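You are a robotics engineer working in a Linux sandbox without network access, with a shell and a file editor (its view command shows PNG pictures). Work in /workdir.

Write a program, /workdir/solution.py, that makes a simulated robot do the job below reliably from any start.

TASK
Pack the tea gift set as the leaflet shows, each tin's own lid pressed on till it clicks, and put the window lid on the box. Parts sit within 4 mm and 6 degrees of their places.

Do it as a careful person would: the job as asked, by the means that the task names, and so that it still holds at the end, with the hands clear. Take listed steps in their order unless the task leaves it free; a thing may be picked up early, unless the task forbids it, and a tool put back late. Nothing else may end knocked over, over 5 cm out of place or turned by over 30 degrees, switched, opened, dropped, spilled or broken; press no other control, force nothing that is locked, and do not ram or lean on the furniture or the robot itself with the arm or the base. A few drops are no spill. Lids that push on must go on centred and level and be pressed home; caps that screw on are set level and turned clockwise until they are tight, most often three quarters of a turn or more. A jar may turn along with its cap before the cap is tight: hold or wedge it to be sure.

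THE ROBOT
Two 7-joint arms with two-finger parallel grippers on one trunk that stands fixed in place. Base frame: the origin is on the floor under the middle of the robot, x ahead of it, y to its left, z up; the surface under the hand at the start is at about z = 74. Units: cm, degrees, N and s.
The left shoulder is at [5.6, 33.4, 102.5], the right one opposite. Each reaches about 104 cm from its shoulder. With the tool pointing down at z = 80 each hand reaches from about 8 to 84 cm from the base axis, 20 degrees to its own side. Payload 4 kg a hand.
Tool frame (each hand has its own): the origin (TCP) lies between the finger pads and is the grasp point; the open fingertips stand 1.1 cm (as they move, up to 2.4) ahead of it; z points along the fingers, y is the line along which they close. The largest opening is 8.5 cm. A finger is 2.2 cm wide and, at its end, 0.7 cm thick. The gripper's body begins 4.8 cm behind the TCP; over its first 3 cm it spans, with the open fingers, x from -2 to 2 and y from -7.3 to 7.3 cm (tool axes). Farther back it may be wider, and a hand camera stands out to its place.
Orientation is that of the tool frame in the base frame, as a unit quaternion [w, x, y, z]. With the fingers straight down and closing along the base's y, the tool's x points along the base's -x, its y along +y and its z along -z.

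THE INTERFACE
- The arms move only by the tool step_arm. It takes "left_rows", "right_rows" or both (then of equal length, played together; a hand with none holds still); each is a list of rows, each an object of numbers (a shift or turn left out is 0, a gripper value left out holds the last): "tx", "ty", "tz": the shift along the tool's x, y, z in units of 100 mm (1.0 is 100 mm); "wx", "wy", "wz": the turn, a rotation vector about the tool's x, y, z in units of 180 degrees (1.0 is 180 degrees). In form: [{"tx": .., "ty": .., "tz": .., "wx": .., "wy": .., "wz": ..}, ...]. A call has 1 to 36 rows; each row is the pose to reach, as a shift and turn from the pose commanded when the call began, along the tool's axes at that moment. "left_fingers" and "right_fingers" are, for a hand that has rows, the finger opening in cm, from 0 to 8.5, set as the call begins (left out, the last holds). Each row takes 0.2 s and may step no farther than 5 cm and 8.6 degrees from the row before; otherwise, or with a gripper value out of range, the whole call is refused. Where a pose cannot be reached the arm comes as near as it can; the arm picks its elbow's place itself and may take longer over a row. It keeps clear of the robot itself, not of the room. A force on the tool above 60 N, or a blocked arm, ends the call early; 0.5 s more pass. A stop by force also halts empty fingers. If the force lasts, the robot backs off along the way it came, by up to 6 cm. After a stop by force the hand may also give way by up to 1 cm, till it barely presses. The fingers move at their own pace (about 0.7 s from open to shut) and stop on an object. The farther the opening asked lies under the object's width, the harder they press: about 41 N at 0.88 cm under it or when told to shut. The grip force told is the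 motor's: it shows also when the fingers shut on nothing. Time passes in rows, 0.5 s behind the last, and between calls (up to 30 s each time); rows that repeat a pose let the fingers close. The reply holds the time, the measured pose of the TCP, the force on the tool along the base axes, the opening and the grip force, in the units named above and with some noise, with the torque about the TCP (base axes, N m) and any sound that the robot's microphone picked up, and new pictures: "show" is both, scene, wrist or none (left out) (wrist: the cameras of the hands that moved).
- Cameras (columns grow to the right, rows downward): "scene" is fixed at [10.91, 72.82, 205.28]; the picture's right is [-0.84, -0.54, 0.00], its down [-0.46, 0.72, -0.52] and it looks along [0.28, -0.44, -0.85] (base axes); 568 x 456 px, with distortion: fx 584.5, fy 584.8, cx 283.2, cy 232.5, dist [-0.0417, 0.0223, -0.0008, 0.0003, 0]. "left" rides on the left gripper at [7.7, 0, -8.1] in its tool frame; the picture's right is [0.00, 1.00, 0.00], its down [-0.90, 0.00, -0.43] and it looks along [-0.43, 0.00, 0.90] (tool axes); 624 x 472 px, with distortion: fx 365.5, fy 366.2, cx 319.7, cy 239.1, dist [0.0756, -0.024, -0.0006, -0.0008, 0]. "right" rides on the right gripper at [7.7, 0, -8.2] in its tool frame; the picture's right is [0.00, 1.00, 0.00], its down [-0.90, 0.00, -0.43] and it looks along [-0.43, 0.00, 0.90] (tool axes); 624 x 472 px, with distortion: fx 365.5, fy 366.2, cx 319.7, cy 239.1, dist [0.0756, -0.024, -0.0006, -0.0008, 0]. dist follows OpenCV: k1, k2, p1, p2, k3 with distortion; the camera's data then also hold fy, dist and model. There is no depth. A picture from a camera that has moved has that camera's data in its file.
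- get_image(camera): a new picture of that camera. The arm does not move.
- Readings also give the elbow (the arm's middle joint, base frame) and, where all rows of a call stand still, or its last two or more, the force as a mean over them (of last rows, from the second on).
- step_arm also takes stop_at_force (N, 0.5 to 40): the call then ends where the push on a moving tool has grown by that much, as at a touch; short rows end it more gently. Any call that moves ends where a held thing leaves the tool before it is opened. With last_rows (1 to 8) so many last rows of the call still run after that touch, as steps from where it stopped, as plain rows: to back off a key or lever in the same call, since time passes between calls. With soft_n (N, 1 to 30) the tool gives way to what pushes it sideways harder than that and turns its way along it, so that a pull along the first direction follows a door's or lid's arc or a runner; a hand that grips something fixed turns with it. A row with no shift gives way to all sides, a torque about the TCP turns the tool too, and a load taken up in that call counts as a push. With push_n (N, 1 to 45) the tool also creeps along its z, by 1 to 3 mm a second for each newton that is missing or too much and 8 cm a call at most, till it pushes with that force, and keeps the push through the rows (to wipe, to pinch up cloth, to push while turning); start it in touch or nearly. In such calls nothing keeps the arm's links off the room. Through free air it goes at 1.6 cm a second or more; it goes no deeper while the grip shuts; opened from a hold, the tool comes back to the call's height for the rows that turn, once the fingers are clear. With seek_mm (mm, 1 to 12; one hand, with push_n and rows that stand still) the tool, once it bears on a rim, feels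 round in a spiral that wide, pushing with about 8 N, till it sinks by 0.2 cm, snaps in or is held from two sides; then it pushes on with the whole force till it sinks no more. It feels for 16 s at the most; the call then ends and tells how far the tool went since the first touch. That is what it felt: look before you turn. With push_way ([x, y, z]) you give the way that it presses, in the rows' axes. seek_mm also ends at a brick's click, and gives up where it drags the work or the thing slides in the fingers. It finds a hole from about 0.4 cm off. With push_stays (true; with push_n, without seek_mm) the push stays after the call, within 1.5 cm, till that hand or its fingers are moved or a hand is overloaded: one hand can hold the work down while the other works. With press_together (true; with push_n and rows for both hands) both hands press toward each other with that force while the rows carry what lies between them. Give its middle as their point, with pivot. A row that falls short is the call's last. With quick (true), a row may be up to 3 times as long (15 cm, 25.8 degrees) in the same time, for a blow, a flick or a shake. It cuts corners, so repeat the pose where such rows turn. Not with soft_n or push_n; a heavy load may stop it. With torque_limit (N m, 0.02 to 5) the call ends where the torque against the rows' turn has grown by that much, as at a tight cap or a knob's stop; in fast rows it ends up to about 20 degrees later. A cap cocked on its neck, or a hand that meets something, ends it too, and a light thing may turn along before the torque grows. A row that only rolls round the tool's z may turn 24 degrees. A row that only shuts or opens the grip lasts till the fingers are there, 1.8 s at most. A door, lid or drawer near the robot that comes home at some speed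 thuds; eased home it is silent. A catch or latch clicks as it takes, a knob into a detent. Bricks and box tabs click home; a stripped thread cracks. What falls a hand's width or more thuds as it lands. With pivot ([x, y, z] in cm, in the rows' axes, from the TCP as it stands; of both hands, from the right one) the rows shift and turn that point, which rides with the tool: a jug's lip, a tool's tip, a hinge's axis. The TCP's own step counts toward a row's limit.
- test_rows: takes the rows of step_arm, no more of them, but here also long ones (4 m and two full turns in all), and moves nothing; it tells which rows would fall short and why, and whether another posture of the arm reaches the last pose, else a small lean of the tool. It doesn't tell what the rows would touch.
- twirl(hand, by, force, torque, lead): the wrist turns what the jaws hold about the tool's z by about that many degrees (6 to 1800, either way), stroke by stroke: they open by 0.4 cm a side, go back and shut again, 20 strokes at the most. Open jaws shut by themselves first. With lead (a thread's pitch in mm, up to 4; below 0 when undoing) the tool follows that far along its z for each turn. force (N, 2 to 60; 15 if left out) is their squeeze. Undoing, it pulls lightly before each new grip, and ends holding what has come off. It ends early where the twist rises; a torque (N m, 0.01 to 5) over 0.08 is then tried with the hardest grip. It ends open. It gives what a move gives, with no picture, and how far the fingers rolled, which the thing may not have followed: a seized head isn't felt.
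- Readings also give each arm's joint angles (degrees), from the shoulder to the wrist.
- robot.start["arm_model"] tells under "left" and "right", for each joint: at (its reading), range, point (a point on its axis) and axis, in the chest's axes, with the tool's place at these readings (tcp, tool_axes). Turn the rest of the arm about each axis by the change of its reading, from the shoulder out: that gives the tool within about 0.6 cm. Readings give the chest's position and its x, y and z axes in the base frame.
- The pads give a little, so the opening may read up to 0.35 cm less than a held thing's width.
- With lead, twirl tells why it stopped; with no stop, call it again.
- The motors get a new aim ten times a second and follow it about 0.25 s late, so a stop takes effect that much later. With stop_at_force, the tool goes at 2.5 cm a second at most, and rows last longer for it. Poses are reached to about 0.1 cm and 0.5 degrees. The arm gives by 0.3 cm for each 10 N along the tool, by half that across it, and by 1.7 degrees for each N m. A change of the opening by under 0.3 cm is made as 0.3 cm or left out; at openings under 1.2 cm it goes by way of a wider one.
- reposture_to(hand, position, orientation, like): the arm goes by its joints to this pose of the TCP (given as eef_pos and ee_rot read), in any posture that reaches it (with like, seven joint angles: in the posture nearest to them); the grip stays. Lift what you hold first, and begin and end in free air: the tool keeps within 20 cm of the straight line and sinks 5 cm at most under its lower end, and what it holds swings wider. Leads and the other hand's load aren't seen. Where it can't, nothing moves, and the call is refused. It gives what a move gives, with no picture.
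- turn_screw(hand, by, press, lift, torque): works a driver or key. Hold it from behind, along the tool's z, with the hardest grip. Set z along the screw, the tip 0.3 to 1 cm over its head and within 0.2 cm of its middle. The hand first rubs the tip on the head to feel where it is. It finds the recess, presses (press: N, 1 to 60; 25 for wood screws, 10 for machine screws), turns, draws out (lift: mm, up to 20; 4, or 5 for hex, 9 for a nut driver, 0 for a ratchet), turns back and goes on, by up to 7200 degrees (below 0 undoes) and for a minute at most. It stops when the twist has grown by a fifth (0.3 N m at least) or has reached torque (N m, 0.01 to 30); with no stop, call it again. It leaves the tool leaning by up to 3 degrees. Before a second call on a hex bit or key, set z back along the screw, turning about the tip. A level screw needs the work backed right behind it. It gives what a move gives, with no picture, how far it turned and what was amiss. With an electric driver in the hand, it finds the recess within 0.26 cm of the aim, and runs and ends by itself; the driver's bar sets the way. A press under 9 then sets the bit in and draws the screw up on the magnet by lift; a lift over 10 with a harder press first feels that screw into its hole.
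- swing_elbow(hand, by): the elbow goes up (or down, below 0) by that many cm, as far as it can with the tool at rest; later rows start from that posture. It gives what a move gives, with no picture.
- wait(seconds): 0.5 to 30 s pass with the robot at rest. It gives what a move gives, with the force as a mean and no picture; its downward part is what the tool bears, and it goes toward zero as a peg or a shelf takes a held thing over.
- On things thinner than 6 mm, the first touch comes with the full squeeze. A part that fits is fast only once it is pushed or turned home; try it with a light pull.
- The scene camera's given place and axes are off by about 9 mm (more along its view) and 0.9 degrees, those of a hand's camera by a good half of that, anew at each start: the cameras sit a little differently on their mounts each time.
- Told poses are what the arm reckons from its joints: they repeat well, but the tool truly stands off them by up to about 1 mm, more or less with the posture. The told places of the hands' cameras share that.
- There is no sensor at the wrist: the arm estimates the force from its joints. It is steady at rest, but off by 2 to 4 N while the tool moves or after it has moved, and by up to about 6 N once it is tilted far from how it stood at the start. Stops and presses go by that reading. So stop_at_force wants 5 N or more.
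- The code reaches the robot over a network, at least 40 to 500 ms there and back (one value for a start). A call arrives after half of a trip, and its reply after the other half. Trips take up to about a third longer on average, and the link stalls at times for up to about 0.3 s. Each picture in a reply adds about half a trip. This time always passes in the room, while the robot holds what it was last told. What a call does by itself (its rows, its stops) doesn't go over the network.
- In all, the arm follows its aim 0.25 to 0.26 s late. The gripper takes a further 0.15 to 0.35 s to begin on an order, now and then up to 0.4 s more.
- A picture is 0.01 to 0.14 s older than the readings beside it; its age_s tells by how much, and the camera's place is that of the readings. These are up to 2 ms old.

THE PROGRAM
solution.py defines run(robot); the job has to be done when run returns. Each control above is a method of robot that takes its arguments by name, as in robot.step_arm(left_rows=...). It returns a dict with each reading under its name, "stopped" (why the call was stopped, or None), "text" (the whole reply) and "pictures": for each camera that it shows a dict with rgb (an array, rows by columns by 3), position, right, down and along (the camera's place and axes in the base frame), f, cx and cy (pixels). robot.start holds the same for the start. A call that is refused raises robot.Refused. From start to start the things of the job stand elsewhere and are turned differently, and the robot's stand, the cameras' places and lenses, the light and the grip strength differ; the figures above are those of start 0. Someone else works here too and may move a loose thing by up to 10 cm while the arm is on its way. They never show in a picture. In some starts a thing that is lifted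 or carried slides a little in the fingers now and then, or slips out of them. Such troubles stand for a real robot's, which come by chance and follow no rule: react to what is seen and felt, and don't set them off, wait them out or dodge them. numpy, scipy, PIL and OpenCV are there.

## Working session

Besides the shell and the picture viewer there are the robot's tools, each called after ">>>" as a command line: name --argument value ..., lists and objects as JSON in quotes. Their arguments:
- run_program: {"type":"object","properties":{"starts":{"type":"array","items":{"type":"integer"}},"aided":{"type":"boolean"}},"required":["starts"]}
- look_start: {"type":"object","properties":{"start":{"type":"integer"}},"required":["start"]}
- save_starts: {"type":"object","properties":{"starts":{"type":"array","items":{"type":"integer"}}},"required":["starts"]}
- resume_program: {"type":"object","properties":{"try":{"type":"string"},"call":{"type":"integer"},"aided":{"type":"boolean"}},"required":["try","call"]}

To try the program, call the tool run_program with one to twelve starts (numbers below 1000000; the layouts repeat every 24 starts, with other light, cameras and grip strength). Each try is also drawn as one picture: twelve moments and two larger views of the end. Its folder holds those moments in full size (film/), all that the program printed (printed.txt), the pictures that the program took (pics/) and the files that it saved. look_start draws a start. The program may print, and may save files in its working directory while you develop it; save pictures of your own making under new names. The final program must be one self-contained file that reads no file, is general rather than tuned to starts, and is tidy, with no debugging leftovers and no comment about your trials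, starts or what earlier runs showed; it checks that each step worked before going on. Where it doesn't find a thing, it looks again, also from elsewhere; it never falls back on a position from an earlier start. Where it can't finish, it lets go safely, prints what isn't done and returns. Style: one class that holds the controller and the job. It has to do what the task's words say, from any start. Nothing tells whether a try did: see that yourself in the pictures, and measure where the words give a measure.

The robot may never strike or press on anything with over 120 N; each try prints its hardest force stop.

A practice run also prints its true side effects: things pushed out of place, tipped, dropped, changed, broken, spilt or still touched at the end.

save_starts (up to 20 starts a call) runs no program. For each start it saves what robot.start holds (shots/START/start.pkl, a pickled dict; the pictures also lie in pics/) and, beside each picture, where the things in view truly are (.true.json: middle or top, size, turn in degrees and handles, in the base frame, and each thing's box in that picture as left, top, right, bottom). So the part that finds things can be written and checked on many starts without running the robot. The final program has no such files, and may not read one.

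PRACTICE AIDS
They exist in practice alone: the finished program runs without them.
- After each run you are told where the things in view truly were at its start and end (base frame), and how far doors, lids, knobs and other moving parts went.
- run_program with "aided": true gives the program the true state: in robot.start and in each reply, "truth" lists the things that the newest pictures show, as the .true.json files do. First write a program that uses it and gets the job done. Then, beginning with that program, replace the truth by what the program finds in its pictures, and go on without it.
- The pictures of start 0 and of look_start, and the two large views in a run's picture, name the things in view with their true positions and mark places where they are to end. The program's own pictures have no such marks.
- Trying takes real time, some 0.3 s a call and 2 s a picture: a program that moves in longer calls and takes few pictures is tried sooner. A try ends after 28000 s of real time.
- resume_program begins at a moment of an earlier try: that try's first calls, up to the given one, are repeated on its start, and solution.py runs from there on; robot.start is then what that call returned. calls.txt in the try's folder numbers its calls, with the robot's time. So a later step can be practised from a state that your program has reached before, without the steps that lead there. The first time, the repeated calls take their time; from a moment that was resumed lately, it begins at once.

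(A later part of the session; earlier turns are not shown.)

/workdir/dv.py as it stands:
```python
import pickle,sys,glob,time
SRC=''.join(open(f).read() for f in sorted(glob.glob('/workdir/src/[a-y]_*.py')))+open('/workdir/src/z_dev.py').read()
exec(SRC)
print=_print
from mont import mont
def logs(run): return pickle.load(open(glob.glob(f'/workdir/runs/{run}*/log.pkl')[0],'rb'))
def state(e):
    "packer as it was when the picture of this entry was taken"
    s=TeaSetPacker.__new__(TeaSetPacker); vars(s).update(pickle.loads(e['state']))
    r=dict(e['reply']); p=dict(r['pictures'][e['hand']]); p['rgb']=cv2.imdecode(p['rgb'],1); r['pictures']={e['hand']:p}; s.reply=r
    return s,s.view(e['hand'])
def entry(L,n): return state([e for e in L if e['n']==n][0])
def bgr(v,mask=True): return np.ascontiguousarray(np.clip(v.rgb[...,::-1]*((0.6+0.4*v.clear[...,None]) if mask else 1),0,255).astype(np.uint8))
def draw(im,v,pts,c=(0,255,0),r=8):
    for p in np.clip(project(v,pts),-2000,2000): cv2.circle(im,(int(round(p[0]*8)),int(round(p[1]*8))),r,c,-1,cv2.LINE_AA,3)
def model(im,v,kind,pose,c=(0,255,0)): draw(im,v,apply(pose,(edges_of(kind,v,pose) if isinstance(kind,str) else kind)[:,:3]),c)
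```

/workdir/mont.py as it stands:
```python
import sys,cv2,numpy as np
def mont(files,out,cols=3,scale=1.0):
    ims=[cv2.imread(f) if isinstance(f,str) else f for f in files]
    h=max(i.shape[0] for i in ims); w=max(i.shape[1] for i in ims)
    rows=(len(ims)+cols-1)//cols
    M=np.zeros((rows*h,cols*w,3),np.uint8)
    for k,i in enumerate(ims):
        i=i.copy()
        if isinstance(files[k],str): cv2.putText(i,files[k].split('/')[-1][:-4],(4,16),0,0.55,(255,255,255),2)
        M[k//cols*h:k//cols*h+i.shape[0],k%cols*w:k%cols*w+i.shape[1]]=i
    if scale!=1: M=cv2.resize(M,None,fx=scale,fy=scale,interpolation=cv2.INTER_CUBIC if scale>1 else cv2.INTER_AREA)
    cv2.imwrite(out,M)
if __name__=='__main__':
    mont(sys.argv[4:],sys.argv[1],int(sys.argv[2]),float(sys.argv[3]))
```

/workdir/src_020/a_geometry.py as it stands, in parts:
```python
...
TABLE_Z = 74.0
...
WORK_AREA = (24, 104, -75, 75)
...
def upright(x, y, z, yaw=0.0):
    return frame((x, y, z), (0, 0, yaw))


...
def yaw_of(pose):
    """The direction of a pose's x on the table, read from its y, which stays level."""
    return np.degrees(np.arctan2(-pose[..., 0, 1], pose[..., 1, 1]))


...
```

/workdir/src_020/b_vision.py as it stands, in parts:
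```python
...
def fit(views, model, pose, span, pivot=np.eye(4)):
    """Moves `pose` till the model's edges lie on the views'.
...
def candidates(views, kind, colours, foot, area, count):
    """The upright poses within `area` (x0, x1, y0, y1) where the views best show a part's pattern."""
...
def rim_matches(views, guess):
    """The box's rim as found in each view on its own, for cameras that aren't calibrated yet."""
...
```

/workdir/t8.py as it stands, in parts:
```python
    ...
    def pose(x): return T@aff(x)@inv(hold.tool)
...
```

>>> run_program --starts '[102,104,105,107,108,110]' --aided true

```text
start 102: the program ran to its end; ended at 648 s after 243 calls; force stops 0; side effects: none; picture: runs/020_start102/film.png
truly, at the start (base frame, cm): tea set box middle [59.4, -3.2, 76.0], turned -90.0 degrees; foam insert middle [69.4, 41.4, 75.2], turned 26.0 degrees; jasmine tea tin middle [74.6, -11.7, 76.6], turned -148.0 degrees; oolong tea tin middle [42.8, 28.8, 76.6], turned 121.0 degrees; rose tea tin middle [43.0, -32.0, 76.6], turned 12.0 degrees; smoked tea tin middle [70.0, 18.8, 76.6], turned 71.0 degrees; tasting cup middle [37.9, 12.3, 75.9], turned 124.0 degrees; tasting cup middle [63.0, -23.2, 75.9], turned 42.0 degrees; tasting cup middle [73.7, 1.8, 75.9], turned -115.0 degrees; bamboo scoop middle [42.8, -11.9, 74.9], turned -157.0 degrees; window lid middle [62.6, -50.6, 77.2], turned 2.0 degrees; jasmine tin lid middle [61.5, 19.3, 74.6], turned -118.0 degrees; oolong tin lid middle [53.9, -24.5, 74.6], turned 99.0 degrees; rose tin lid middle [74.2, 10.8, 74.6], turned -168.0 degrees; smoked tin lid middle [66.8, -33.7, 74.6], turned 51.0 degrees
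truly, at the end (base frame, cm): tea set box middle [59.5, -3.3, 76.0], turned -90.0 degrees; foam insert middle [59.6, -3.3, 75.6], turned -90.0 degrees; jasmine tea tin middle [62.8, 6.7, 77.0], turned -142.0 degrees; rose tea tin middle [62.9, -6.7, 77.0], turned 25.0 degrees; tasting cup middle [56.2, 7.1, 76.3], turned 131.0 degrees; tasting cup middle [56.3, -4.4, 76.3], turned 48.0 degrees; tasting cup middle [56.3, 1.4, 76.3], turned -121.0 degrees; bamboo scoop middle [56.2, -12.1, 76.9], turned -90.0 degrees; window lid middle [59.6, -3.3, 79.6], turned 90.0 degrees; jasmine tin lid middle [62.8, 6.7, 79.3], turned -130.0 degrees; oolong tin lid middle [62.9, 0.0, 79.3], turned 123.0 degrees; rose tin lid middle [62.9, -6.7, 79.3], turned 180.0 degrees; smoked tin lid middle [62.9, -13.1, 79.3], turned 68.0 degrees
The set is packed and closed.

start 104: the program ran to its end; ended at 159 s after 45 calls; force stops 0; side effects: none; picture: runs/020_start104/film.png
truly, at the start (base frame, cm): tea set box middle [64.6, 6.3, 76.0], turned -101.0 degrees; foam insert middle [64.7, 50.6, 75.2], turned -177.0 degrees; jasmine tea tin middle [37.8, -6.4, 76.6], turned -84.0 degrees; oolong tea tin middle [39.3, 33.8, 76.6], turned 76.0 degrees; rose tea tin middle [69.5, -17.4, 76.6], turned 18.0 degrees; smoked tea tin middle [64.7, 28.3, 76.6], turned -61.0 degrees; tasting cup middle [82.2, 33.1, 75.9], turned 178.0 degrees; tasting cup middle [77.3, -20.3, 75.9], turned -129.0 degrees; tasting cup middle [49.4, 27.3, 75.9], turned -172.0 degrees; bamboo scoop middle [46.6, -29.2, 74.9], turned -95.0 degrees; window lid middle [65.5, -39.8, 77.2], turned 179.0 degrees; jasmine tin lid middle [73.3, 33.6, 74.6], turned -94.0 degrees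; oolong tin lid middle [49.5, -7.8, 74.6], turned -72.0 degrees; rose tin lid middle [47.5, 18.2, 74.6], turned -175.0 degrees; smoked tin lid middle [54.0, -19.8, 74.6], turned -76.0 degrees; leaflet middle [89.3, 5.9, 87.3], turned -92.0 degrees
truly, at the end (base frame, cm): tea set box middle [64.6, 6.3, 76.0], turned -101.0 degrees; foam insert middle [64.7, 50.6, 75.2], turned -177.0 degrees; jasmine tea tin middle [37.8, -6.4, 76.6], turned -84.0 degrees; oolong tea tin middle [39.3, 33.8, 76.6], turned 76.0 degrees; rose tea tin middle [69.5, -17.4, 76.6], turned 18.0 degrees; smoked tea tin middle [64.7, 28.3, 76.6], turned -61.0 degrees; tasting cup middle [82.2, 33.1, 75.9], turned 178.0 degrees; tasting cup middle [77.3, -20.3, 75.9], turned -129.0 degrees; tasting cup middle [49.4, 27.3, 75.9], turned -172.0 degrees; bamboo scoop middle [46.6, -29.2, 74.9], turned -95.0 degrees; window lid middle [65.5, -39.8, 77.2], turned 179.0 degrees; jasmine tin lid middle [73.3, 33.6, 74.6], turned -94.0 degrees; oolong tin lid middle [49.5, -7.8, 74.6], turned -72.0 degrees; rose tin lid middle [47.5, 18.2, 74.6], turned -175.0 degrees; smoked tin lid middle [54.0, -19.8, 74.6], turned -76.0 degrees
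Stopped: the box wasn't found
Not packed: foam insert, jasmine tin, oolong tin, rose tin, smoked tin, jasmine lid, oolong lid, rose lid, smoked lid, cup 1, cup 2, cup 3, scoop, window lid

start 105: the program ran to its end; ended at 675 s after 231 calls; force stops 0; side effects: none; picture: runs/020_start105/film.png
truly, at the start (base frame, cm): tea set box middle [64.3, -1.0, 76.0], turned -90.0 degrees; foam insert middle [80.8, 36.8, 75.2], turned 163.0 degrees; jasmine tea tin middle [57.5, -35.2, 76.6], turned -179.0 degrees; oolong tea tin middle [47.9, 3.5, 76.6], turned -130.0 degrees; rose tea tin middle [70.9, -22.1, 76.6], turned 146.0 degrees; smoked tea tin middle [49.4, 22.1, 76.6], turned -179.0 degrees; tasting cup middle [61.6, 20.1, 75.9], turned 156.0 degrees; tasting cup middle [78.3, -9.1, 75.9], turned 27.0 degrees; tasting cup middle [80.2, 1.9, 75.9], turned -169.0 degrees; bamboo scoop middle [48.2, -23.7, 74.9], turned -72.0 degrees; window lid middle [66.4, -51.6, 77.2], turned -3.0 degrees; jasmine tin lid middle [71.0, 19.7, 74.6], turned -58.0 degrees; oolong tin lid middle [44.2, -10.8, 74.6], turned -170.0 degrees; rose tin lid middle [59.2, 38.6, 74.6], turned 136.0 degrees; smoked tin lid middle [60.5, -26.0, 74.6], turned 34.0 degrees
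truly, at the end (base frame, cm): tea set box middle [64.6, -1.1, 76.0], turned -90.0 degrees; foam insert middle [64.5, -1.1, 75.6], turned -90.0 degrees; jasmine tea tin middle [67.8, 8.8, 77.0], turned -171.0 degrees; oolong tea tin middle [67.8, 2.2, 77.0], turned -105.0 degrees; rose tea tin middle [67.9, -4.5, 77.0], turned 153.0 degrees; smoked tea tin middle [67.9, -11.0, 77.0], turned 169.0 degrees; tasting cup middle [61.1, 9.2, 76.3], turned 145.0 degrees; tasting cup middle [61.3, 3.5, 76.3], turned 27.0 degrees; tasting cup middle [61.3, -2.3, 76.3], turned -103.0 degrees; bamboo scoop middle [61.2, -10.0, 76.9], turned -90.0 degrees; window lid middle [64.7, -1.1, 79.6], turned 90.0 degrees; jasmine tin lid middle [67.8, 8.8, 79.3], turned -63.0 degrees; oolong tin lid middle [67.8, 2.2, 79.3], turned -128.0 degrees; rose tin lid middle [67.9, -4.5, 79.3], turned 106.0 degrees; smoked tin lid middle [67.9, -11.0, 79.3], turned 46.0 degrees
The set is packed and closed.

start 107: the program ran to its end; ended at 598 s after 206 calls; force stops 0; side effects: none; picture: runs/020_start107/film.png
truly, at the start (base frame, cm): tea set box middle [59.2, -4.1, 76.0], turned -180.0 degrees; foam insert middle [61.9, 39.3, 75.2], turned 17.0 degrees; jasmine tea tin middle [66.7, -26.6, 76.6], turned 154.0 degrees; oolong tea tin middle [74.9, 10.6, 76.6], turned 46.0 degrees; rose tea tin middle [52.8, -29.8, 76.6], turned 63.0 degrees; smoked tea tin middle [85.0, 19.4, 76.6], turned -3.0 degrees; tasting cup middle [58.3, 15.0, 75.9], turned 84.0 degrees; tasting cup middle [75.2, -28.7, 75.9], turned -179.0 degrees; tasting cup middle [65.2, 11.4, 75.9], turned -72.0 degrees; bamboo scoop middle [73.0, -18.1, 74.9], turned 165.0 degrees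; window lid middle [68.2, -56.0, 77.2], turned 1.0 degrees; jasmine tin lid middle [70.3, 23.2, 74.6], turned -103.0 degrees; oolong tin lid middle [49.8, -19.2, 74.6], turned 135.0 degrees; rose tin lid middle [45.0, 23.2, 74.6], turned 100.0 degrees; smoked tin lid middle [78.6, -41.4, 74.6], turned -148.0 degrees
truly, at the end (base frame, cm): tea set box middle [59.5, -4.1, 76.0], turned -179.0 degrees; foam insert middle [59.6, -4.1, 75.6], turned 1.0 degrees; jasmine tea tin middle [49.5, -1.0, 77.0], turned 172.0 degrees; oolong tea tin middle [56.2, -1.0, 77.0], turned -39.0 degrees; rose tea tin middle [62.9, -0.9, 77.0], turned 88.0 degrees; smoked tea tin middle [69.4, -0.8, 77.0], turned 57.0 degrees; tasting cup middle [60.9, -7.5, 76.3], turned 72.0 degrees; tasting cup middle [49.4, -7.6, 76.3], turned 138.0 degrees; tasting cup middle [55.0, -7.6, 76.3], turned -84.0 degrees; window lid middle [59.5, -4.1, 79.6], turned 1.0 degrees; jasmine tin lid middle [49.5, -1.0, 79.3], turned -133.0 degrees; rose tin lid middle [62.9, -0.9, 79.3], turned 119.0 degrees; smoked tin lid middle [69.4, -0.8, 79.3], turned -64.0 degrees
The set is packed and closed.

start 108: the program ran to its end; ended at 257 s after 77 calls; force stops 0; side effects: none; picture: runs/020_start108/film.png
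truly, at the start (base frame, cm): tea set box middle [46.7, -3.6, 76.0], turned 161.0 degrees; foam insert middle [62.3, 36.6, 75.2], turned 177.0 degrees; jasmine tea tin middle [57.5, -22.7, 76.6], turned -148.0 degrees; oolong tea tin middle [72.2, 10.1, 76.6], turned 134.0 degrees; rose tea tin middle [66.8, -29.1, 76.6], turned -16.0 degrees; smoked tea tin middle [74.2, 19.9, 76.6], turned 28.0 degrees; tasting cup middle [70.5, -5.4, 75.9], turned -75.0 degrees; tasting cup middle [46.3, -21.0, 75.9], turned -7.0 degrees; tasting cup middle [45.8, 19.0, 75.9], turned -113.0 degrees; bamboo scoop middle [40.5, -31.4, 74.9], turned -171.0 degrees; window lid middle [66.7, -52.8, 77.2], turned -180.0 degrees; jasmine tin lid middle [64.4, 18.6, 74.6], turned -162.0 degrees; oolong tin lid middle [74.8, -15.3, 74.6], turned -5.0 degrees; rose tin lid middle [55.1, 18.0, 74.6], turned 69.0 degrees; smoked tin lid middle [73.4, -37.4, 74.6], turned -61.0 degrees; leaflet middle [89.2, -8.7, 87.3], turned -89.0 degrees
truly, at the end (base frame, cm): tea set box middle [46.7, -3.6, 76.0], turned 161.0 degrees; foam insert middle [62.3, 36.6, 75.2], turned 177.0 degrees; jasmine tea tin middle [57.5, -22.7, 76.6], turned -148.0 degrees; oolong tea tin middle [72.2, 10.1, 76.6], turned 134.0 degrees; rose tea tin middle [66.8, -29.1, 76.6], turned -16.0 degrees; smoked tea tin middle [74.2, 19.9, 76.6], turned 28.0 degrees; tasting cup middle [70.5, -5.4, 75.9], turned -75.0 degrees; tasting cup middle [46.3, -21.0, 75.9], turned -7.0 degrees; tasting cup middle [45.8, 19.0, 75.9], turned -113.0 degrees; bamboo scoop middle [40.5, -31.4, 74.9], turned -171.0 degrees; window lid middle [66.7, -52.8, 77.2], turned -180.0 degrees; jasmine tin lid middle [64.4, 18.6, 74.6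], turned -162.0 degrees; oolong tin lid middle [74.8, -15.3, 74.6], turned -5.0 degrees; rose tin lid middle [55.1, 18.0, 74.6], turned 69.0 degrees; smoked tin lid middle [73.4, -37.4, 74.6], turned -61.0 degrees
Stopped: not found: smoked tin
Not packed: foam insert, jasmine tin, oolong tin, rose tin, smoked tin, jasmine lid, oolong lid, rose lid, smoked lid, cup 1, cup 2, cup 3, scoop, window lid

start 110: the program ran to its end; ended at 576 s after 207 calls; force stops 0; side effects: none; picture: runs/020_start110/film.png
truly, at the start (base frame, cm): tea set box middle [63.5, -3.0, 76.0], turned -90.0 degrees; foam insert middle [77.0, 34.1, 75.2], turned -178.0 degrees; jasmine tea tin middle [77.8, -7.4, 76.6], turned 115.0 degrees; oolong tea tin middle [63.9, 19.1, 76.6], turned 132.0 degrees; rose tea tin middle [42.7, -20.1, 76.6], turned -127.0 degrees; smoked tea tin middle [79.0, 18.7, 76.6], turned 171.0 degrees; tasting cup middle [41.4, 2.3, 75.9], turned 56.0 degrees; tasting cup middle [66.7, -29.3, 75.9], turned -89.0 degrees; tasting cup middle [46.2, 10.9, 75.9], turned -20.0 degrees; bamboo scoop middle [43.5, -9.0, 74.9], turned -62.0 degrees; window lid middle [70.8, -43.8, 77.2], turned 177.0 degrees; jasmine tin lid middle [42.1, 30.2, 74.6], turned -132.0 degrees; oolong tin lid middle [57.0, -27.0, 74.6], turned 65.0 degrees; rose tin lid middle [77.6, 1.5, 74.6], turned 95.0 degrees; smoked tin lid middle [78.3, -30.0, 74.6], turned 43.0 degrees
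truly, at the end (base frame, cm): tea set box middle [63.6, -3.0, 76.0], turned -90.0 degrees; foam insert middle [63.7, -3.0, 75.6], turned -90.0 degrees; jasmine tea tin middle [67.0, 6.9, 77.0], turned 121.0 degrees; oolong tea tin middle [67.0, 0.4, 77.0], turned 132.0 degrees; smoked tea tin middle [66.9, -13.0, 77.0], turned 152.0 degrees; tasting cup middle [60.4, 7.4, 76.3], turned -89.0 degrees; tasting cup middle [60.3, 1.6, 76.3], turned -7.0 degrees; bamboo scoop middle [60.4, -11.7, 76.9], turned -90.0 degrees; window lid middle [63.7, -2.9, 79.6], turned -90.0 degrees; jasmine tin lid middle [67.0, 6.9, 79.3], turned -89.0 degrees; oolong tin lid middle [67.0, 0.4, 79.3], turned 65.0 degrees; rose tin lid middle [66.9, -6.4, 79.3], turned 131.0 degrees; smoked tin lid middle [66.9, -13.0, 79.3], turned 126.0 degrees
The set is packed and closed.
```

```bash
cd /workdir; cp -r src src_020
grep -hE "dip|swing|!!|DROP|NOT SEEN" runs/020*/dev.txt | cut -c1-200; for s in 102 105 107 110; do grep -E "note .*\[" runs/020_start$s/dev.txt | tail -9 | cut -c1-100; done | head -20; cat runs/020_start104/dev.txt | cut -c1-200
```

```text
[70 226]   dip 3.04 3.04 T [-0.07, 0.12, -0.13] [-0.1, 0.1, -0.2]
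!! The set is packed and closed.
!! Stopped: the box wasn't found
!! Not packed: foam insert, jasmine tin, oolong tin, rose tin, smoked tin, jasmine lid, oolong lid, rose lid, smoked lid, cup 1, cup 2, cup 3, scoop, window lid
[48 175]   dip 3.05 3.04 T [-0.06, -0.1, 0.02] [0.8, 0.6, 0.1]
!! The set is packed and closed.
[36 133]   dip 2.92 2.94 T [0.19, -0.06, -0.01] [0.9, 0.0, -0.4]
!! The set is packed and closed.
!! Stopped: not found: smoked tin
!! Not packed: foam insert, jasmine tin, oolong tin, rose tin, smoked tin, jasmine lid, oolong lid, rose lid, smoked lid, cup 1, cup 2, cup 3, scoop, window lid
[36 132]   dip 2.97 2.97 T [-0.03, -0.59, 0.03] [-3.5, -0.2, -1.0]
!! The set is packed and closed.
[231 611]   note oolong lid q 0.99 [ 0.25 -0.   -0.44]
[231 611]   note rose lid q 0.95 [ 0.19 -0.2  -0.43]
[231 611]   note smoked lid q 1.00 [ 0.04 -0.01 -0.18]
[231 611]   note cup 1 q 0.94 [0.25 0.03 0.09]
[231 611]   note cup 2 q 1.00 [0.2  0.07 0.04]
[231 611]   note cup 3 q 1.00 [0.18 0.1  0.06]
[231 611]   note scoop q 0.99 [-0.04 -0.07  0.29]
[232 616]   note window lid q 0.96 [-0.05  0.02  0.  ]
[242 643]   note window lid q 0.99 [0.07 0.01 0.01]
[218 632]   note oolong lid q 0.94 [ 0.15 -0.09 -0.33]
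[218 632]   note rose lid q 0.97 [ 0.07 -0.17 -0.27]
[218 632]   note smoked lid q 0.97 [ 0.07 -0.19 -0.2 ]
[218 632]   note cup 1 q 0.97 [ 0.1  -0.11 -0.03]
[218 632]   note cup 2 q 0.98 [ 0.16 -0.04  0.02]
[218 632]   note cup 3 q 1.00 [ 0.14 -0.1   0.05]
[218 632]   note scoop q 0.94 [-0.09  0.11 -0.09]
[219 638]   note window lid q 0.96 [-0.02 -0.09  0.  ]
[230 669]   note window lid q 1.00 [0.09 0.   0.01]
[194 560]   note oolong lid q 0.95 [ 0.01 -0.03 -0.48]
[194 560]   note rose lid q 1.00 [ 0.22  0.07 -0.61]
!! Stopped: the box wasn't found
!! Not packed: foam insert, jasmine tin, oolong tin, rose tin, smoked tin, jasmine lid, oolong lid, rose lid, smoked lid, cup 1, cup 2, cup 3, scoop, window lid
[45 159] END ['foam insert', 'jasmine tin', 'oolong tin', 'rose tin', 'smoked tin', 'jasmine lid', 'oolong lid', 'rose lid', 'smoked lid', 'cup 1', 'cup 2', 'cup 3', 'scoop', 'window lid'] cpu 6
```

```bash
cd /workdir && cat > t10.py <<'E'
from dv import *
L=logs('020_start104'); print([(e['n'],e['hand']) for e in L])
hand=L[-1]['hand']
es=[e for e in L if e['hand']==hand][:7]
vs=[state(e)[1] for e in es]
g=candidates(vs[:4],"box",("yellow",),TABLE_Z,WORK_AREA,6)
for p in g: print(p[:2,3],yaw_of(p),[len(m[1]) for m in rim_matches(vs[:4],p)])
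box=upright(64.6,6.3,74,-101)
ims=[]
for v in vs:
    rough = fit([v], "box", box, (1.5, 1.5, 1.2, 0, 0, 3)); fine = fit([v], "box", rough.pose, (0.3, 0.3, 0.5, 1.5, 1.5, 0.7)); print(round(rough.quality,2),round(fine.quality,2),fine.pose[:3,3])
    im=bgr(v); model(im,v,'box',fine.pose); ims.append(im)
mont(ims,'view/a.png',4,0.6)
E
rm -f view/a.png; python3 t10.py
```

```text
[(4, 'left'), (6, 'left'), (8, 'left'), (10, 'left'), (11, 'left'), (12, 'left'), (13, 'left'), (15, 'left'), (17, 'left'), (19, 'left'), (21, 'left'), (22, 'left'), (23, 'left'), (25, 'left'), (27, 'left'), (29, 'left'), (31, 'left'), (33, 'left'), (34, 'left'), (35, 'left'), (36, 'left'), (38, 'left'), (40, 'left'), (42, 'left'), (44, 'left')]
[64.5  5.5] 78.0 [57, 154, 63, 182]
[65.5  9.5] 78.0 []
[64.   2.5] 78.0 []
[59.  57.5] 89.99999999999999 []
[63. -2.] 78.0 []
[66.  12.5] 78.0 []
1.0 1.0 [64.32  5.85 74.3 ]
0.99 0.99 [64.65  5.36 74.02]
0.98 0.98 [64.54  5.6  74.06]
1.0 1.0 [64.62  5.45 74.04]
1.0 1.0 [65.18  5.77 73.9 ]
0.83 0.83 [64.3   6.55 73.96]
0.79 0.79 [63.92  5.66 73.87]
```

View /workdir/view/a.png

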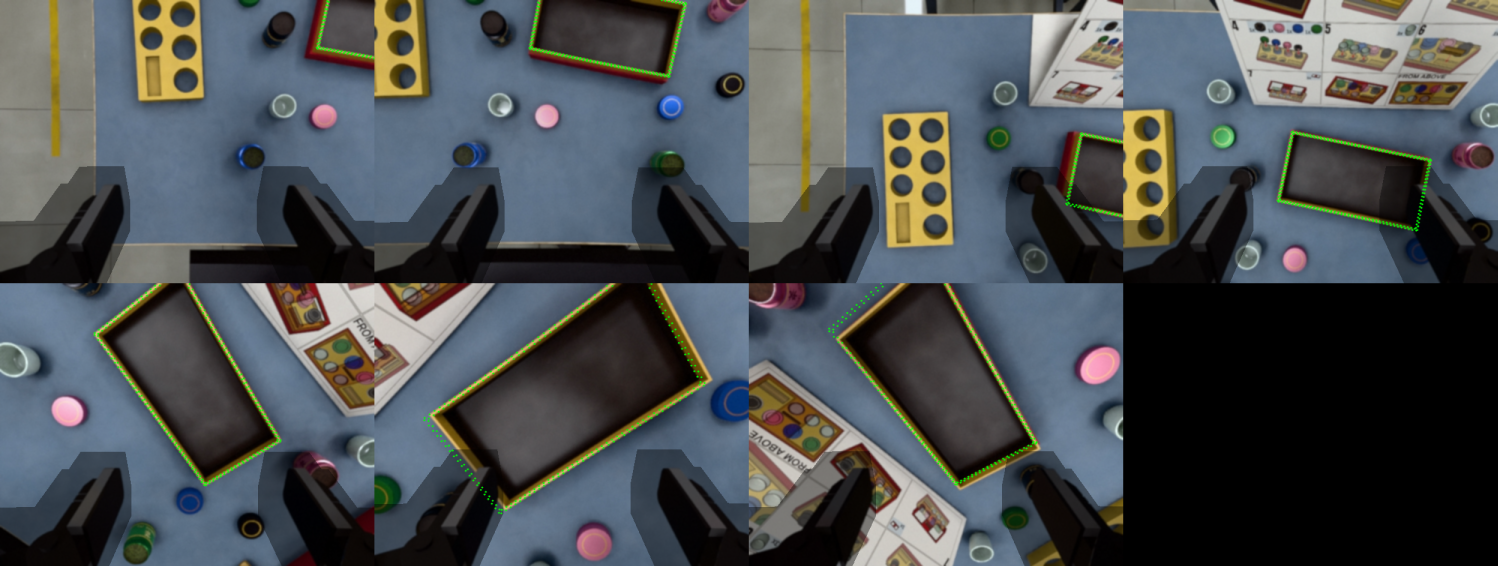

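```bash
cd /workdir && ls && wc -l src/*.py && cat build.sh && cat src/a_geometry.py
```

```text
build.sh
cal008.pkl
dv.py
e1.py
ed.py
exp_base.py
lib_truth.py
meas.py
mont.py
off1.py
pics
resume.py
runs
shots
solution.py
src
src_020
start0
t1.py
t10.py
t2.py
t3.py
t4.py
t5.py
t6.py
t7.py
t8.py
t9.py
view
x1.py
  245 src/a_geometry.py
  356 src/b_vision.py
  113 src/c_planning.py
  574 src/d_packer.py
   84 src/z_dev.py
 1372 total
#!/bin/bash
cd /workdir; cat src/a_*.py src/b_*.py src/c_*.py src/d_*.py > solution.py
[ "$1" = dev ] && cat src/z_dev.py >> solution.py
python3 -c "import ast;ast.parse(open('solution.py').read())"; wc -l solution.py
"""Packs the tea gift set as its leaflet shows. Lengths are in cm, angles in degrees.

The hand cameras find the parts by colour and measure them by fitting their known edges.
A pose is a 4 x 4 matrix; a part's frame has its origin in the middle of its foot, with z up.
"""
import itertools
from types import SimpleNamespace as Record

import cv2
import numpy as np
from numpy.linalg import inv, norm
from scipy.linalg import polar
from scipy.ndimage import gaussian_filter1d
from scipy.optimize import least_squares, linear_sum_assignment
from scipy.spatial.transform import Rotation

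TABLE_Z = 74.0
TRAVEL_Z = TABLE_Z + 7.4    # nothing but the leaflet stands this high
WORK_AREA = (24, 104, -75, 75)
ATTEMPTS = 6

SIDE = {"left": 1, "right": -1}
SHOULDER = {hand: np.array([5.6, 33.4 * side, 102.5]) for hand, side in SIDE.items()}
UPPER_ARM, FOREARM, WRIST_LENGTH = 42.0, 31.4, 30.95
EASY_POSTURE = [-20.0, 30.0, -5.0, 85.0, 0.0, 65.0, 10.0]
CAMERA_PLACE = np.array([7.7, 0, -8.1])

# The set. Pockets are given in the frame of the foam, which is that of the box but for height.
TIN_POCKETS = [(-9.9, 3.2), (-3.3, 3.2), (3.3, 3.2), (9.9, 3.2)]
CUP_POCKETS = [(-10.4, -3.4), (-4.6, -3.4), (1.2, -3.4)]
SCOOP_POCKET = (8.8, -3.4)
POCKET_SIZE = {"tin": (2.57,), "cup": (2.32,), "scoop": (4.1, 1.44)}
FOAM_HEIGHT, RIM_HEIGHT = 2.4, 4.0
SEAT_HEIGHT = {"foam": 0.4, "tin": 0.4, "lid": 4.7, "cup": 0.4, "scoop": 2.0, "cover": 2.4}
TEA_COLOUR = {"jasmine": "green", "oolong": "blue", "rose": "pink", "smoked": "black"}
SHEET_WIDTH, SHEET_LENGTH, SHEET_DEPTH, SHEET_SLOPE = 42.0, 29.7, 19.3, 62.0

# Outlines as (radius, height) or (half length, half width, height), from the foot upward.
PROFILE = {
    "tin": [(2.42, 0), (2.5, 0.1), (2.5, 4.1), (2.22, 5.2)],
    "lid": [(2.5, 0), (2.5, 1.24), (2.44, 1.3)],
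    "cup": [(1.45, 0), (1.9, 0.55), (2.08, 1.4), (2.27, 3.8)],
    "scoop": [(4, 0.6, 0), (4, 1.25, 0.9), (4, 1.33, 1.9)],
    "foam": [(13.6, 6.7, 0), (13.6, 6.7, 2.4)],
    "cover": [(14.4, 7.5, 0), (14.4, 7.5, 4)],
    "box": [(14.4, 7.5, 0), (14.4, 7.5, 2.4), (14.0, 7.1, 4)],
}
ROUND = ("tin", "lid", "cup")

# How parts are held: grips as (x, y, heading, width) in the part's frame, how high the fingers' ends stay
# above its foot, and the tool's tilts. The window lid ("cover") is taken by its handle and the foam by a
# web between two pockets, where slanted fingers wedge and don't sink in.
TILTS = (0, 7, 14, 21, 28, 35)
WEBS = [(-0.75, -0.18, -50.1, 5.95), (-0.98, -0.2, 36.3, 3.65), (2.21, -0.22, -17.6, 2.6)]
GRIPS = {
    "foam": ([(x, y, heading + turn, width) for x, y, heading, width in WEBS for turn in (0, 180)], 0.6, (21, 28)),
    "tin": ([(0, 0, 0, 5.0)], 3.0, TILTS),
    "lid": ([(0, 0, 0, 5.0)], 0.25, TILTS),
    "cup": ([(0, 0, 0, 4.5)], 2.7, TILTS),
    "scoop": ([(0, 0, 0, 2.65)], 1.0, TILTS),
    "cover": ([(0, 0, 0, 1.4)], 4.9, TILTS),
}

# How far a held part may slide and turn, with y the line along which the fingers close; foam also squashes.
SLIDE = {
    "foam": (0.6, 0.3, 0.6, 2, 5, 2, 0.06, 0.06),
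    "tin": (0.6, 0.2, 0.6, 0, 0, 0),
    "lid": (0.6, 0.2, 0.4, 0, 6, 0),
    "cup": (0.6, 0.2, 0.6, 0, 0, 0),
    "scoop": (0.8, 0.2, 0.4, 0, 6, 0),
    "cover": (0.8, 0.3, 0.4, 1, 6, 2),
}

# Hue, saturation and value ranges in a picture that is balanced on the table's colour.
TABLE_RGB = np.array([92, 111, 132], np.float32)
COLOURS = {
    "table": [(200, 224, 0.19, 0.56, 0.16, 0.70)],
    "green": [(88, 168, 0.24, 1, 0.08, 9)],
    "blue": [(203, 245, 0.60, 1, 0.20, 9), (205, 250, 0.15, 1, 0.72, 9)],
    "pink": [(290, 350, 0.08, 0.56, 0.28, 9), (290, 346, 0.5, 0.9, 0.2, 9), (350, 365, 0.12, 0.48, 0.5, 9)],
    "black": [(0, 360, 0, 1, 0, 0.17)],
    "grey": [(210, 420, 0, 0.18, 0.15, 0.85)],
    "tea": [(-25, 88, 0.13, 0.8, 0.10, 0.36)],
    "red": [(345, 368, 0.5, 1, 0.15, 9)],
    "yellow": [(28, 56, 0.33, 1, 0.28, 9)],
    "cup": [(105, 196, 0.04, 0.24, 0.22, 9)],
    "paper": [(-30, 70, 0, 0.25, 0.52, 9), (0, 360, 0, 0.06, 0.6, 9)],
}
# Directions in RGB in which the colour changes across an edge; ANY takes every change.
ANY, BRIGHT, PALE = np.zeros(3), np.array([0.7, 0.7, 0]), np.array([0.6, 0.6, 0.5])
GOLD, GOLD_ON_RED = np.array([0.6, 0.5, -0.6]), np.array([0.2, 1.0, 0])


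# ---------------------------------------------------------------------------------- geometry

def frame(place=(0, 0, 0), turn=(0, 0, 0)):
    pose = np.eye(4)
    pose[:3, :3] = Rotation.from_rotvec(turn, degrees=True).as_matrix()
    pose[:3, 3] = place
    return pose


def upright(x, y, z, yaw=0.0):
    return frame((x, y, z), (0, 0, yaw))


def shifted(pose, by):
    return frame(by) @ pose


def raised(pose, by):
    return shifted(pose, (0, 0, by))


def strained(squash, shear=0.0):
    """Squeezes along y by a share, as the fingers squeeze something soft."""
    strain = np.eye(4)
    strain[:2, :2] = (1, shear), (shear, 1 - squash)
    return strain


def apply(pose, points):
    return np.asarray(points, float) @ pose[:3, :3].T + pose[:3, 3]


def turn_of(pose):
    return Rotation.from_matrix(pose[:3, :3]).as_rotvec(degrees=True)


def yaw_of(pose):
    """The direction of a pose's x on the table, read from its y, which stays level."""
    return np.degrees(np.arctan2(-pose[..., 0, 1], pose[..., 1, 1]))


def wrap(angle):
    return (angle + 180) % 360 - 180


def apart(a, b):
    return norm(a[:2, 3] - b[:2, 3])


def ring(size, z, centre=(0, 0), count=48):
    """Points and tangents, counter-clockwise round a circle (radius,) or a rectangle (a, b)."""
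    if len(size) == 1:
        angle = np.arange(count) * 2 * np.pi / count
        flat = size[0] * np.c_[np.cos(angle), np.sin(angle)]
        tangents = np.c_[-np.sin(angle), np.cos(angle), 0 * angle]
    else:
        corners = np.array([(1, -1), (1, 1), (-1, 1), (-1, -1), (1, -1)]) * size
        flat, tangents = [], []
        for a, b in zip(corners, corners[1:]):
            length = norm(b - a)
            for s in np.linspace(0.2, length - 0.2, max(4, round(count * length / sum(size) / 4))):
                flat.append(a + (b - a) * s / length)
                tangents.append([*(b - a) / length, 0])
    return np.c_[np.add(flat, centre), np.full(len(flat), z)], np.array(tangents)


def corners_of(kind):
    """Points whose convex hull is the part's body."""
    if kind in ROUND:
        return np.vstack([ring((r,), z)[0] for r, z in PROFILE[kind]])
    return np.array([(sx * a, sy * b, z) for a, b, z in PROFILE[kind] for sx in (1, -1) for sy in (1, -1)])


def block(xs, ys, zs):
    return np.array(list(itertools.product(xs, ys, zs)), float)


BODY = {kind: corners_of(kind) for kind in PROFILE}
# The convex pieces that hide what lies behind a part; the window lid has two windows.
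OPAQUE = {kind: [BODY[kind]] for kind in PROFILE}
OPAQUE["cover"] = [block((-4.3, 4.3), (-7.5, 7.5), (3.7, 4))] + [
    block(xs, ys, zs) * (side, side, 1) for side in (1, -1) for xs, ys, zs in (
        ((12.7, 14.4), (-7.5, 7.5), (3.7, 4)), ((14.1, 14.4), (-7.5, 7.5), (0, 4)),
        ((-14.4, 14.4), (5.7, 7.5), (3.7, 4)), ((-14.4, 14.4), (7.2, 7.5), (0, 4)))]


def outside(points, size, centre=(0, 0)):
    """How far points lie outside a circle (radius,) or a rectangle (a, b), seen from above."""
    offset = points[..., :2] - centre
    return norm(offset, axis=-1) - size[0] if len(size) == 1 else (abs(offset) - size).max(-1)


def footprint(kind):
    return tuple(np.max(PROFILE[kind], axis=0)[:-1])


def height(kind):
    return 6.5 if kind == "cover" else PROFILE[kind][-1][-1]


def overlap(a, b):
    """Whether the middle of one part lies on the ground of another."""
    middle = apply(inv(b.pose), a.pose[:3, 3])
    if b.kind == "leaflet":
        return outside(middle, (SHEET_WIDTH / 2, 40), (0, 40)) < 0
    return outside(middle, footprint(b.kind)) < 0


def pockets():
    return ([("tin", at) for at in TIN_POCKETS] + [("cup", at) for at in CUP_POCKETS]
            + [("scoop", SCOOP_POCKET)])


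def on_sheet(across, up):
    """Points of the leaflet's sloping sheet; its frame lies in the middle of its front edge."""
    slope = np.radians(SHEET_SLOPE)
    across, up = np.broadcast_arrays(across, up)
    return np.stack([across, up * np.cos(slope), up * np.sin(slope) + 0.2], -1)


def tip_reach(gap):
    """How far the fingertips stand ahead of the TCP."""
    return np.interp(gap, [0, 3, 5, 6.5, 8.5], [2.4, 2.35, 2.1, 1.75, 1.1])


def tool_axes(heading, tilt):
    """Fingers down, the camera standing out toward `heading`, the tips leaning that way by `tilt`."""
    return frame(turn=(0, 0, heading)) @ frame(turn=(0, -tilt, 0)) @ frame(turn=(180, 0, 0))


def finger_pieces(gap):
    """The corners of the convex pieces of both fingers, in the tool frame."""
    tip, pieces = tip_reach(gap), []
    for side in (1, -1):
        for half, spans in ((1.1, [(0, 0, 0.7), (3.8, 0, 0.7)]), (0.7, [(0.8, 0.7, 1.3), (3.8, 0.7, 1.3)]),
                            (1.9, [(4.0, 0, 3.3), (6.0, -0.8, 4.6)])):
            pieces.append(np.array([(x, side * (gap / 2 + y), tip - back)
                                    for back, *ys in spans for y in ys for x in (-half, half)]))
    return pieces


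def hand_spheres(gap):
    """The hand, its camera and the wrist as rows of x, y, z and radius in the tool frame."""
    rows = [(7.9, 0, -9, 3.3), (0, 0, -15, 5.5), (6.5, 0, -18, 5.2), (0, 0, -31, 6.5)]
    rows += [(x, y, -4.8, 0.4) for x in (-2, 2) for y in np.linspace(-7.3, 7.3, 7)]
    for piece in finger_pieces(gap):
        low, high = piece[:4], piece[4:]
        low, high = (np.vstack([c, (c + c[[1, 3, 0, 2]]) / 2]) for c in (low, high))
        rows += [(*point, 0) for share in (0, 0.25, 0.6) for point in low + share * (high - low)]
    return np.array(rows)
```

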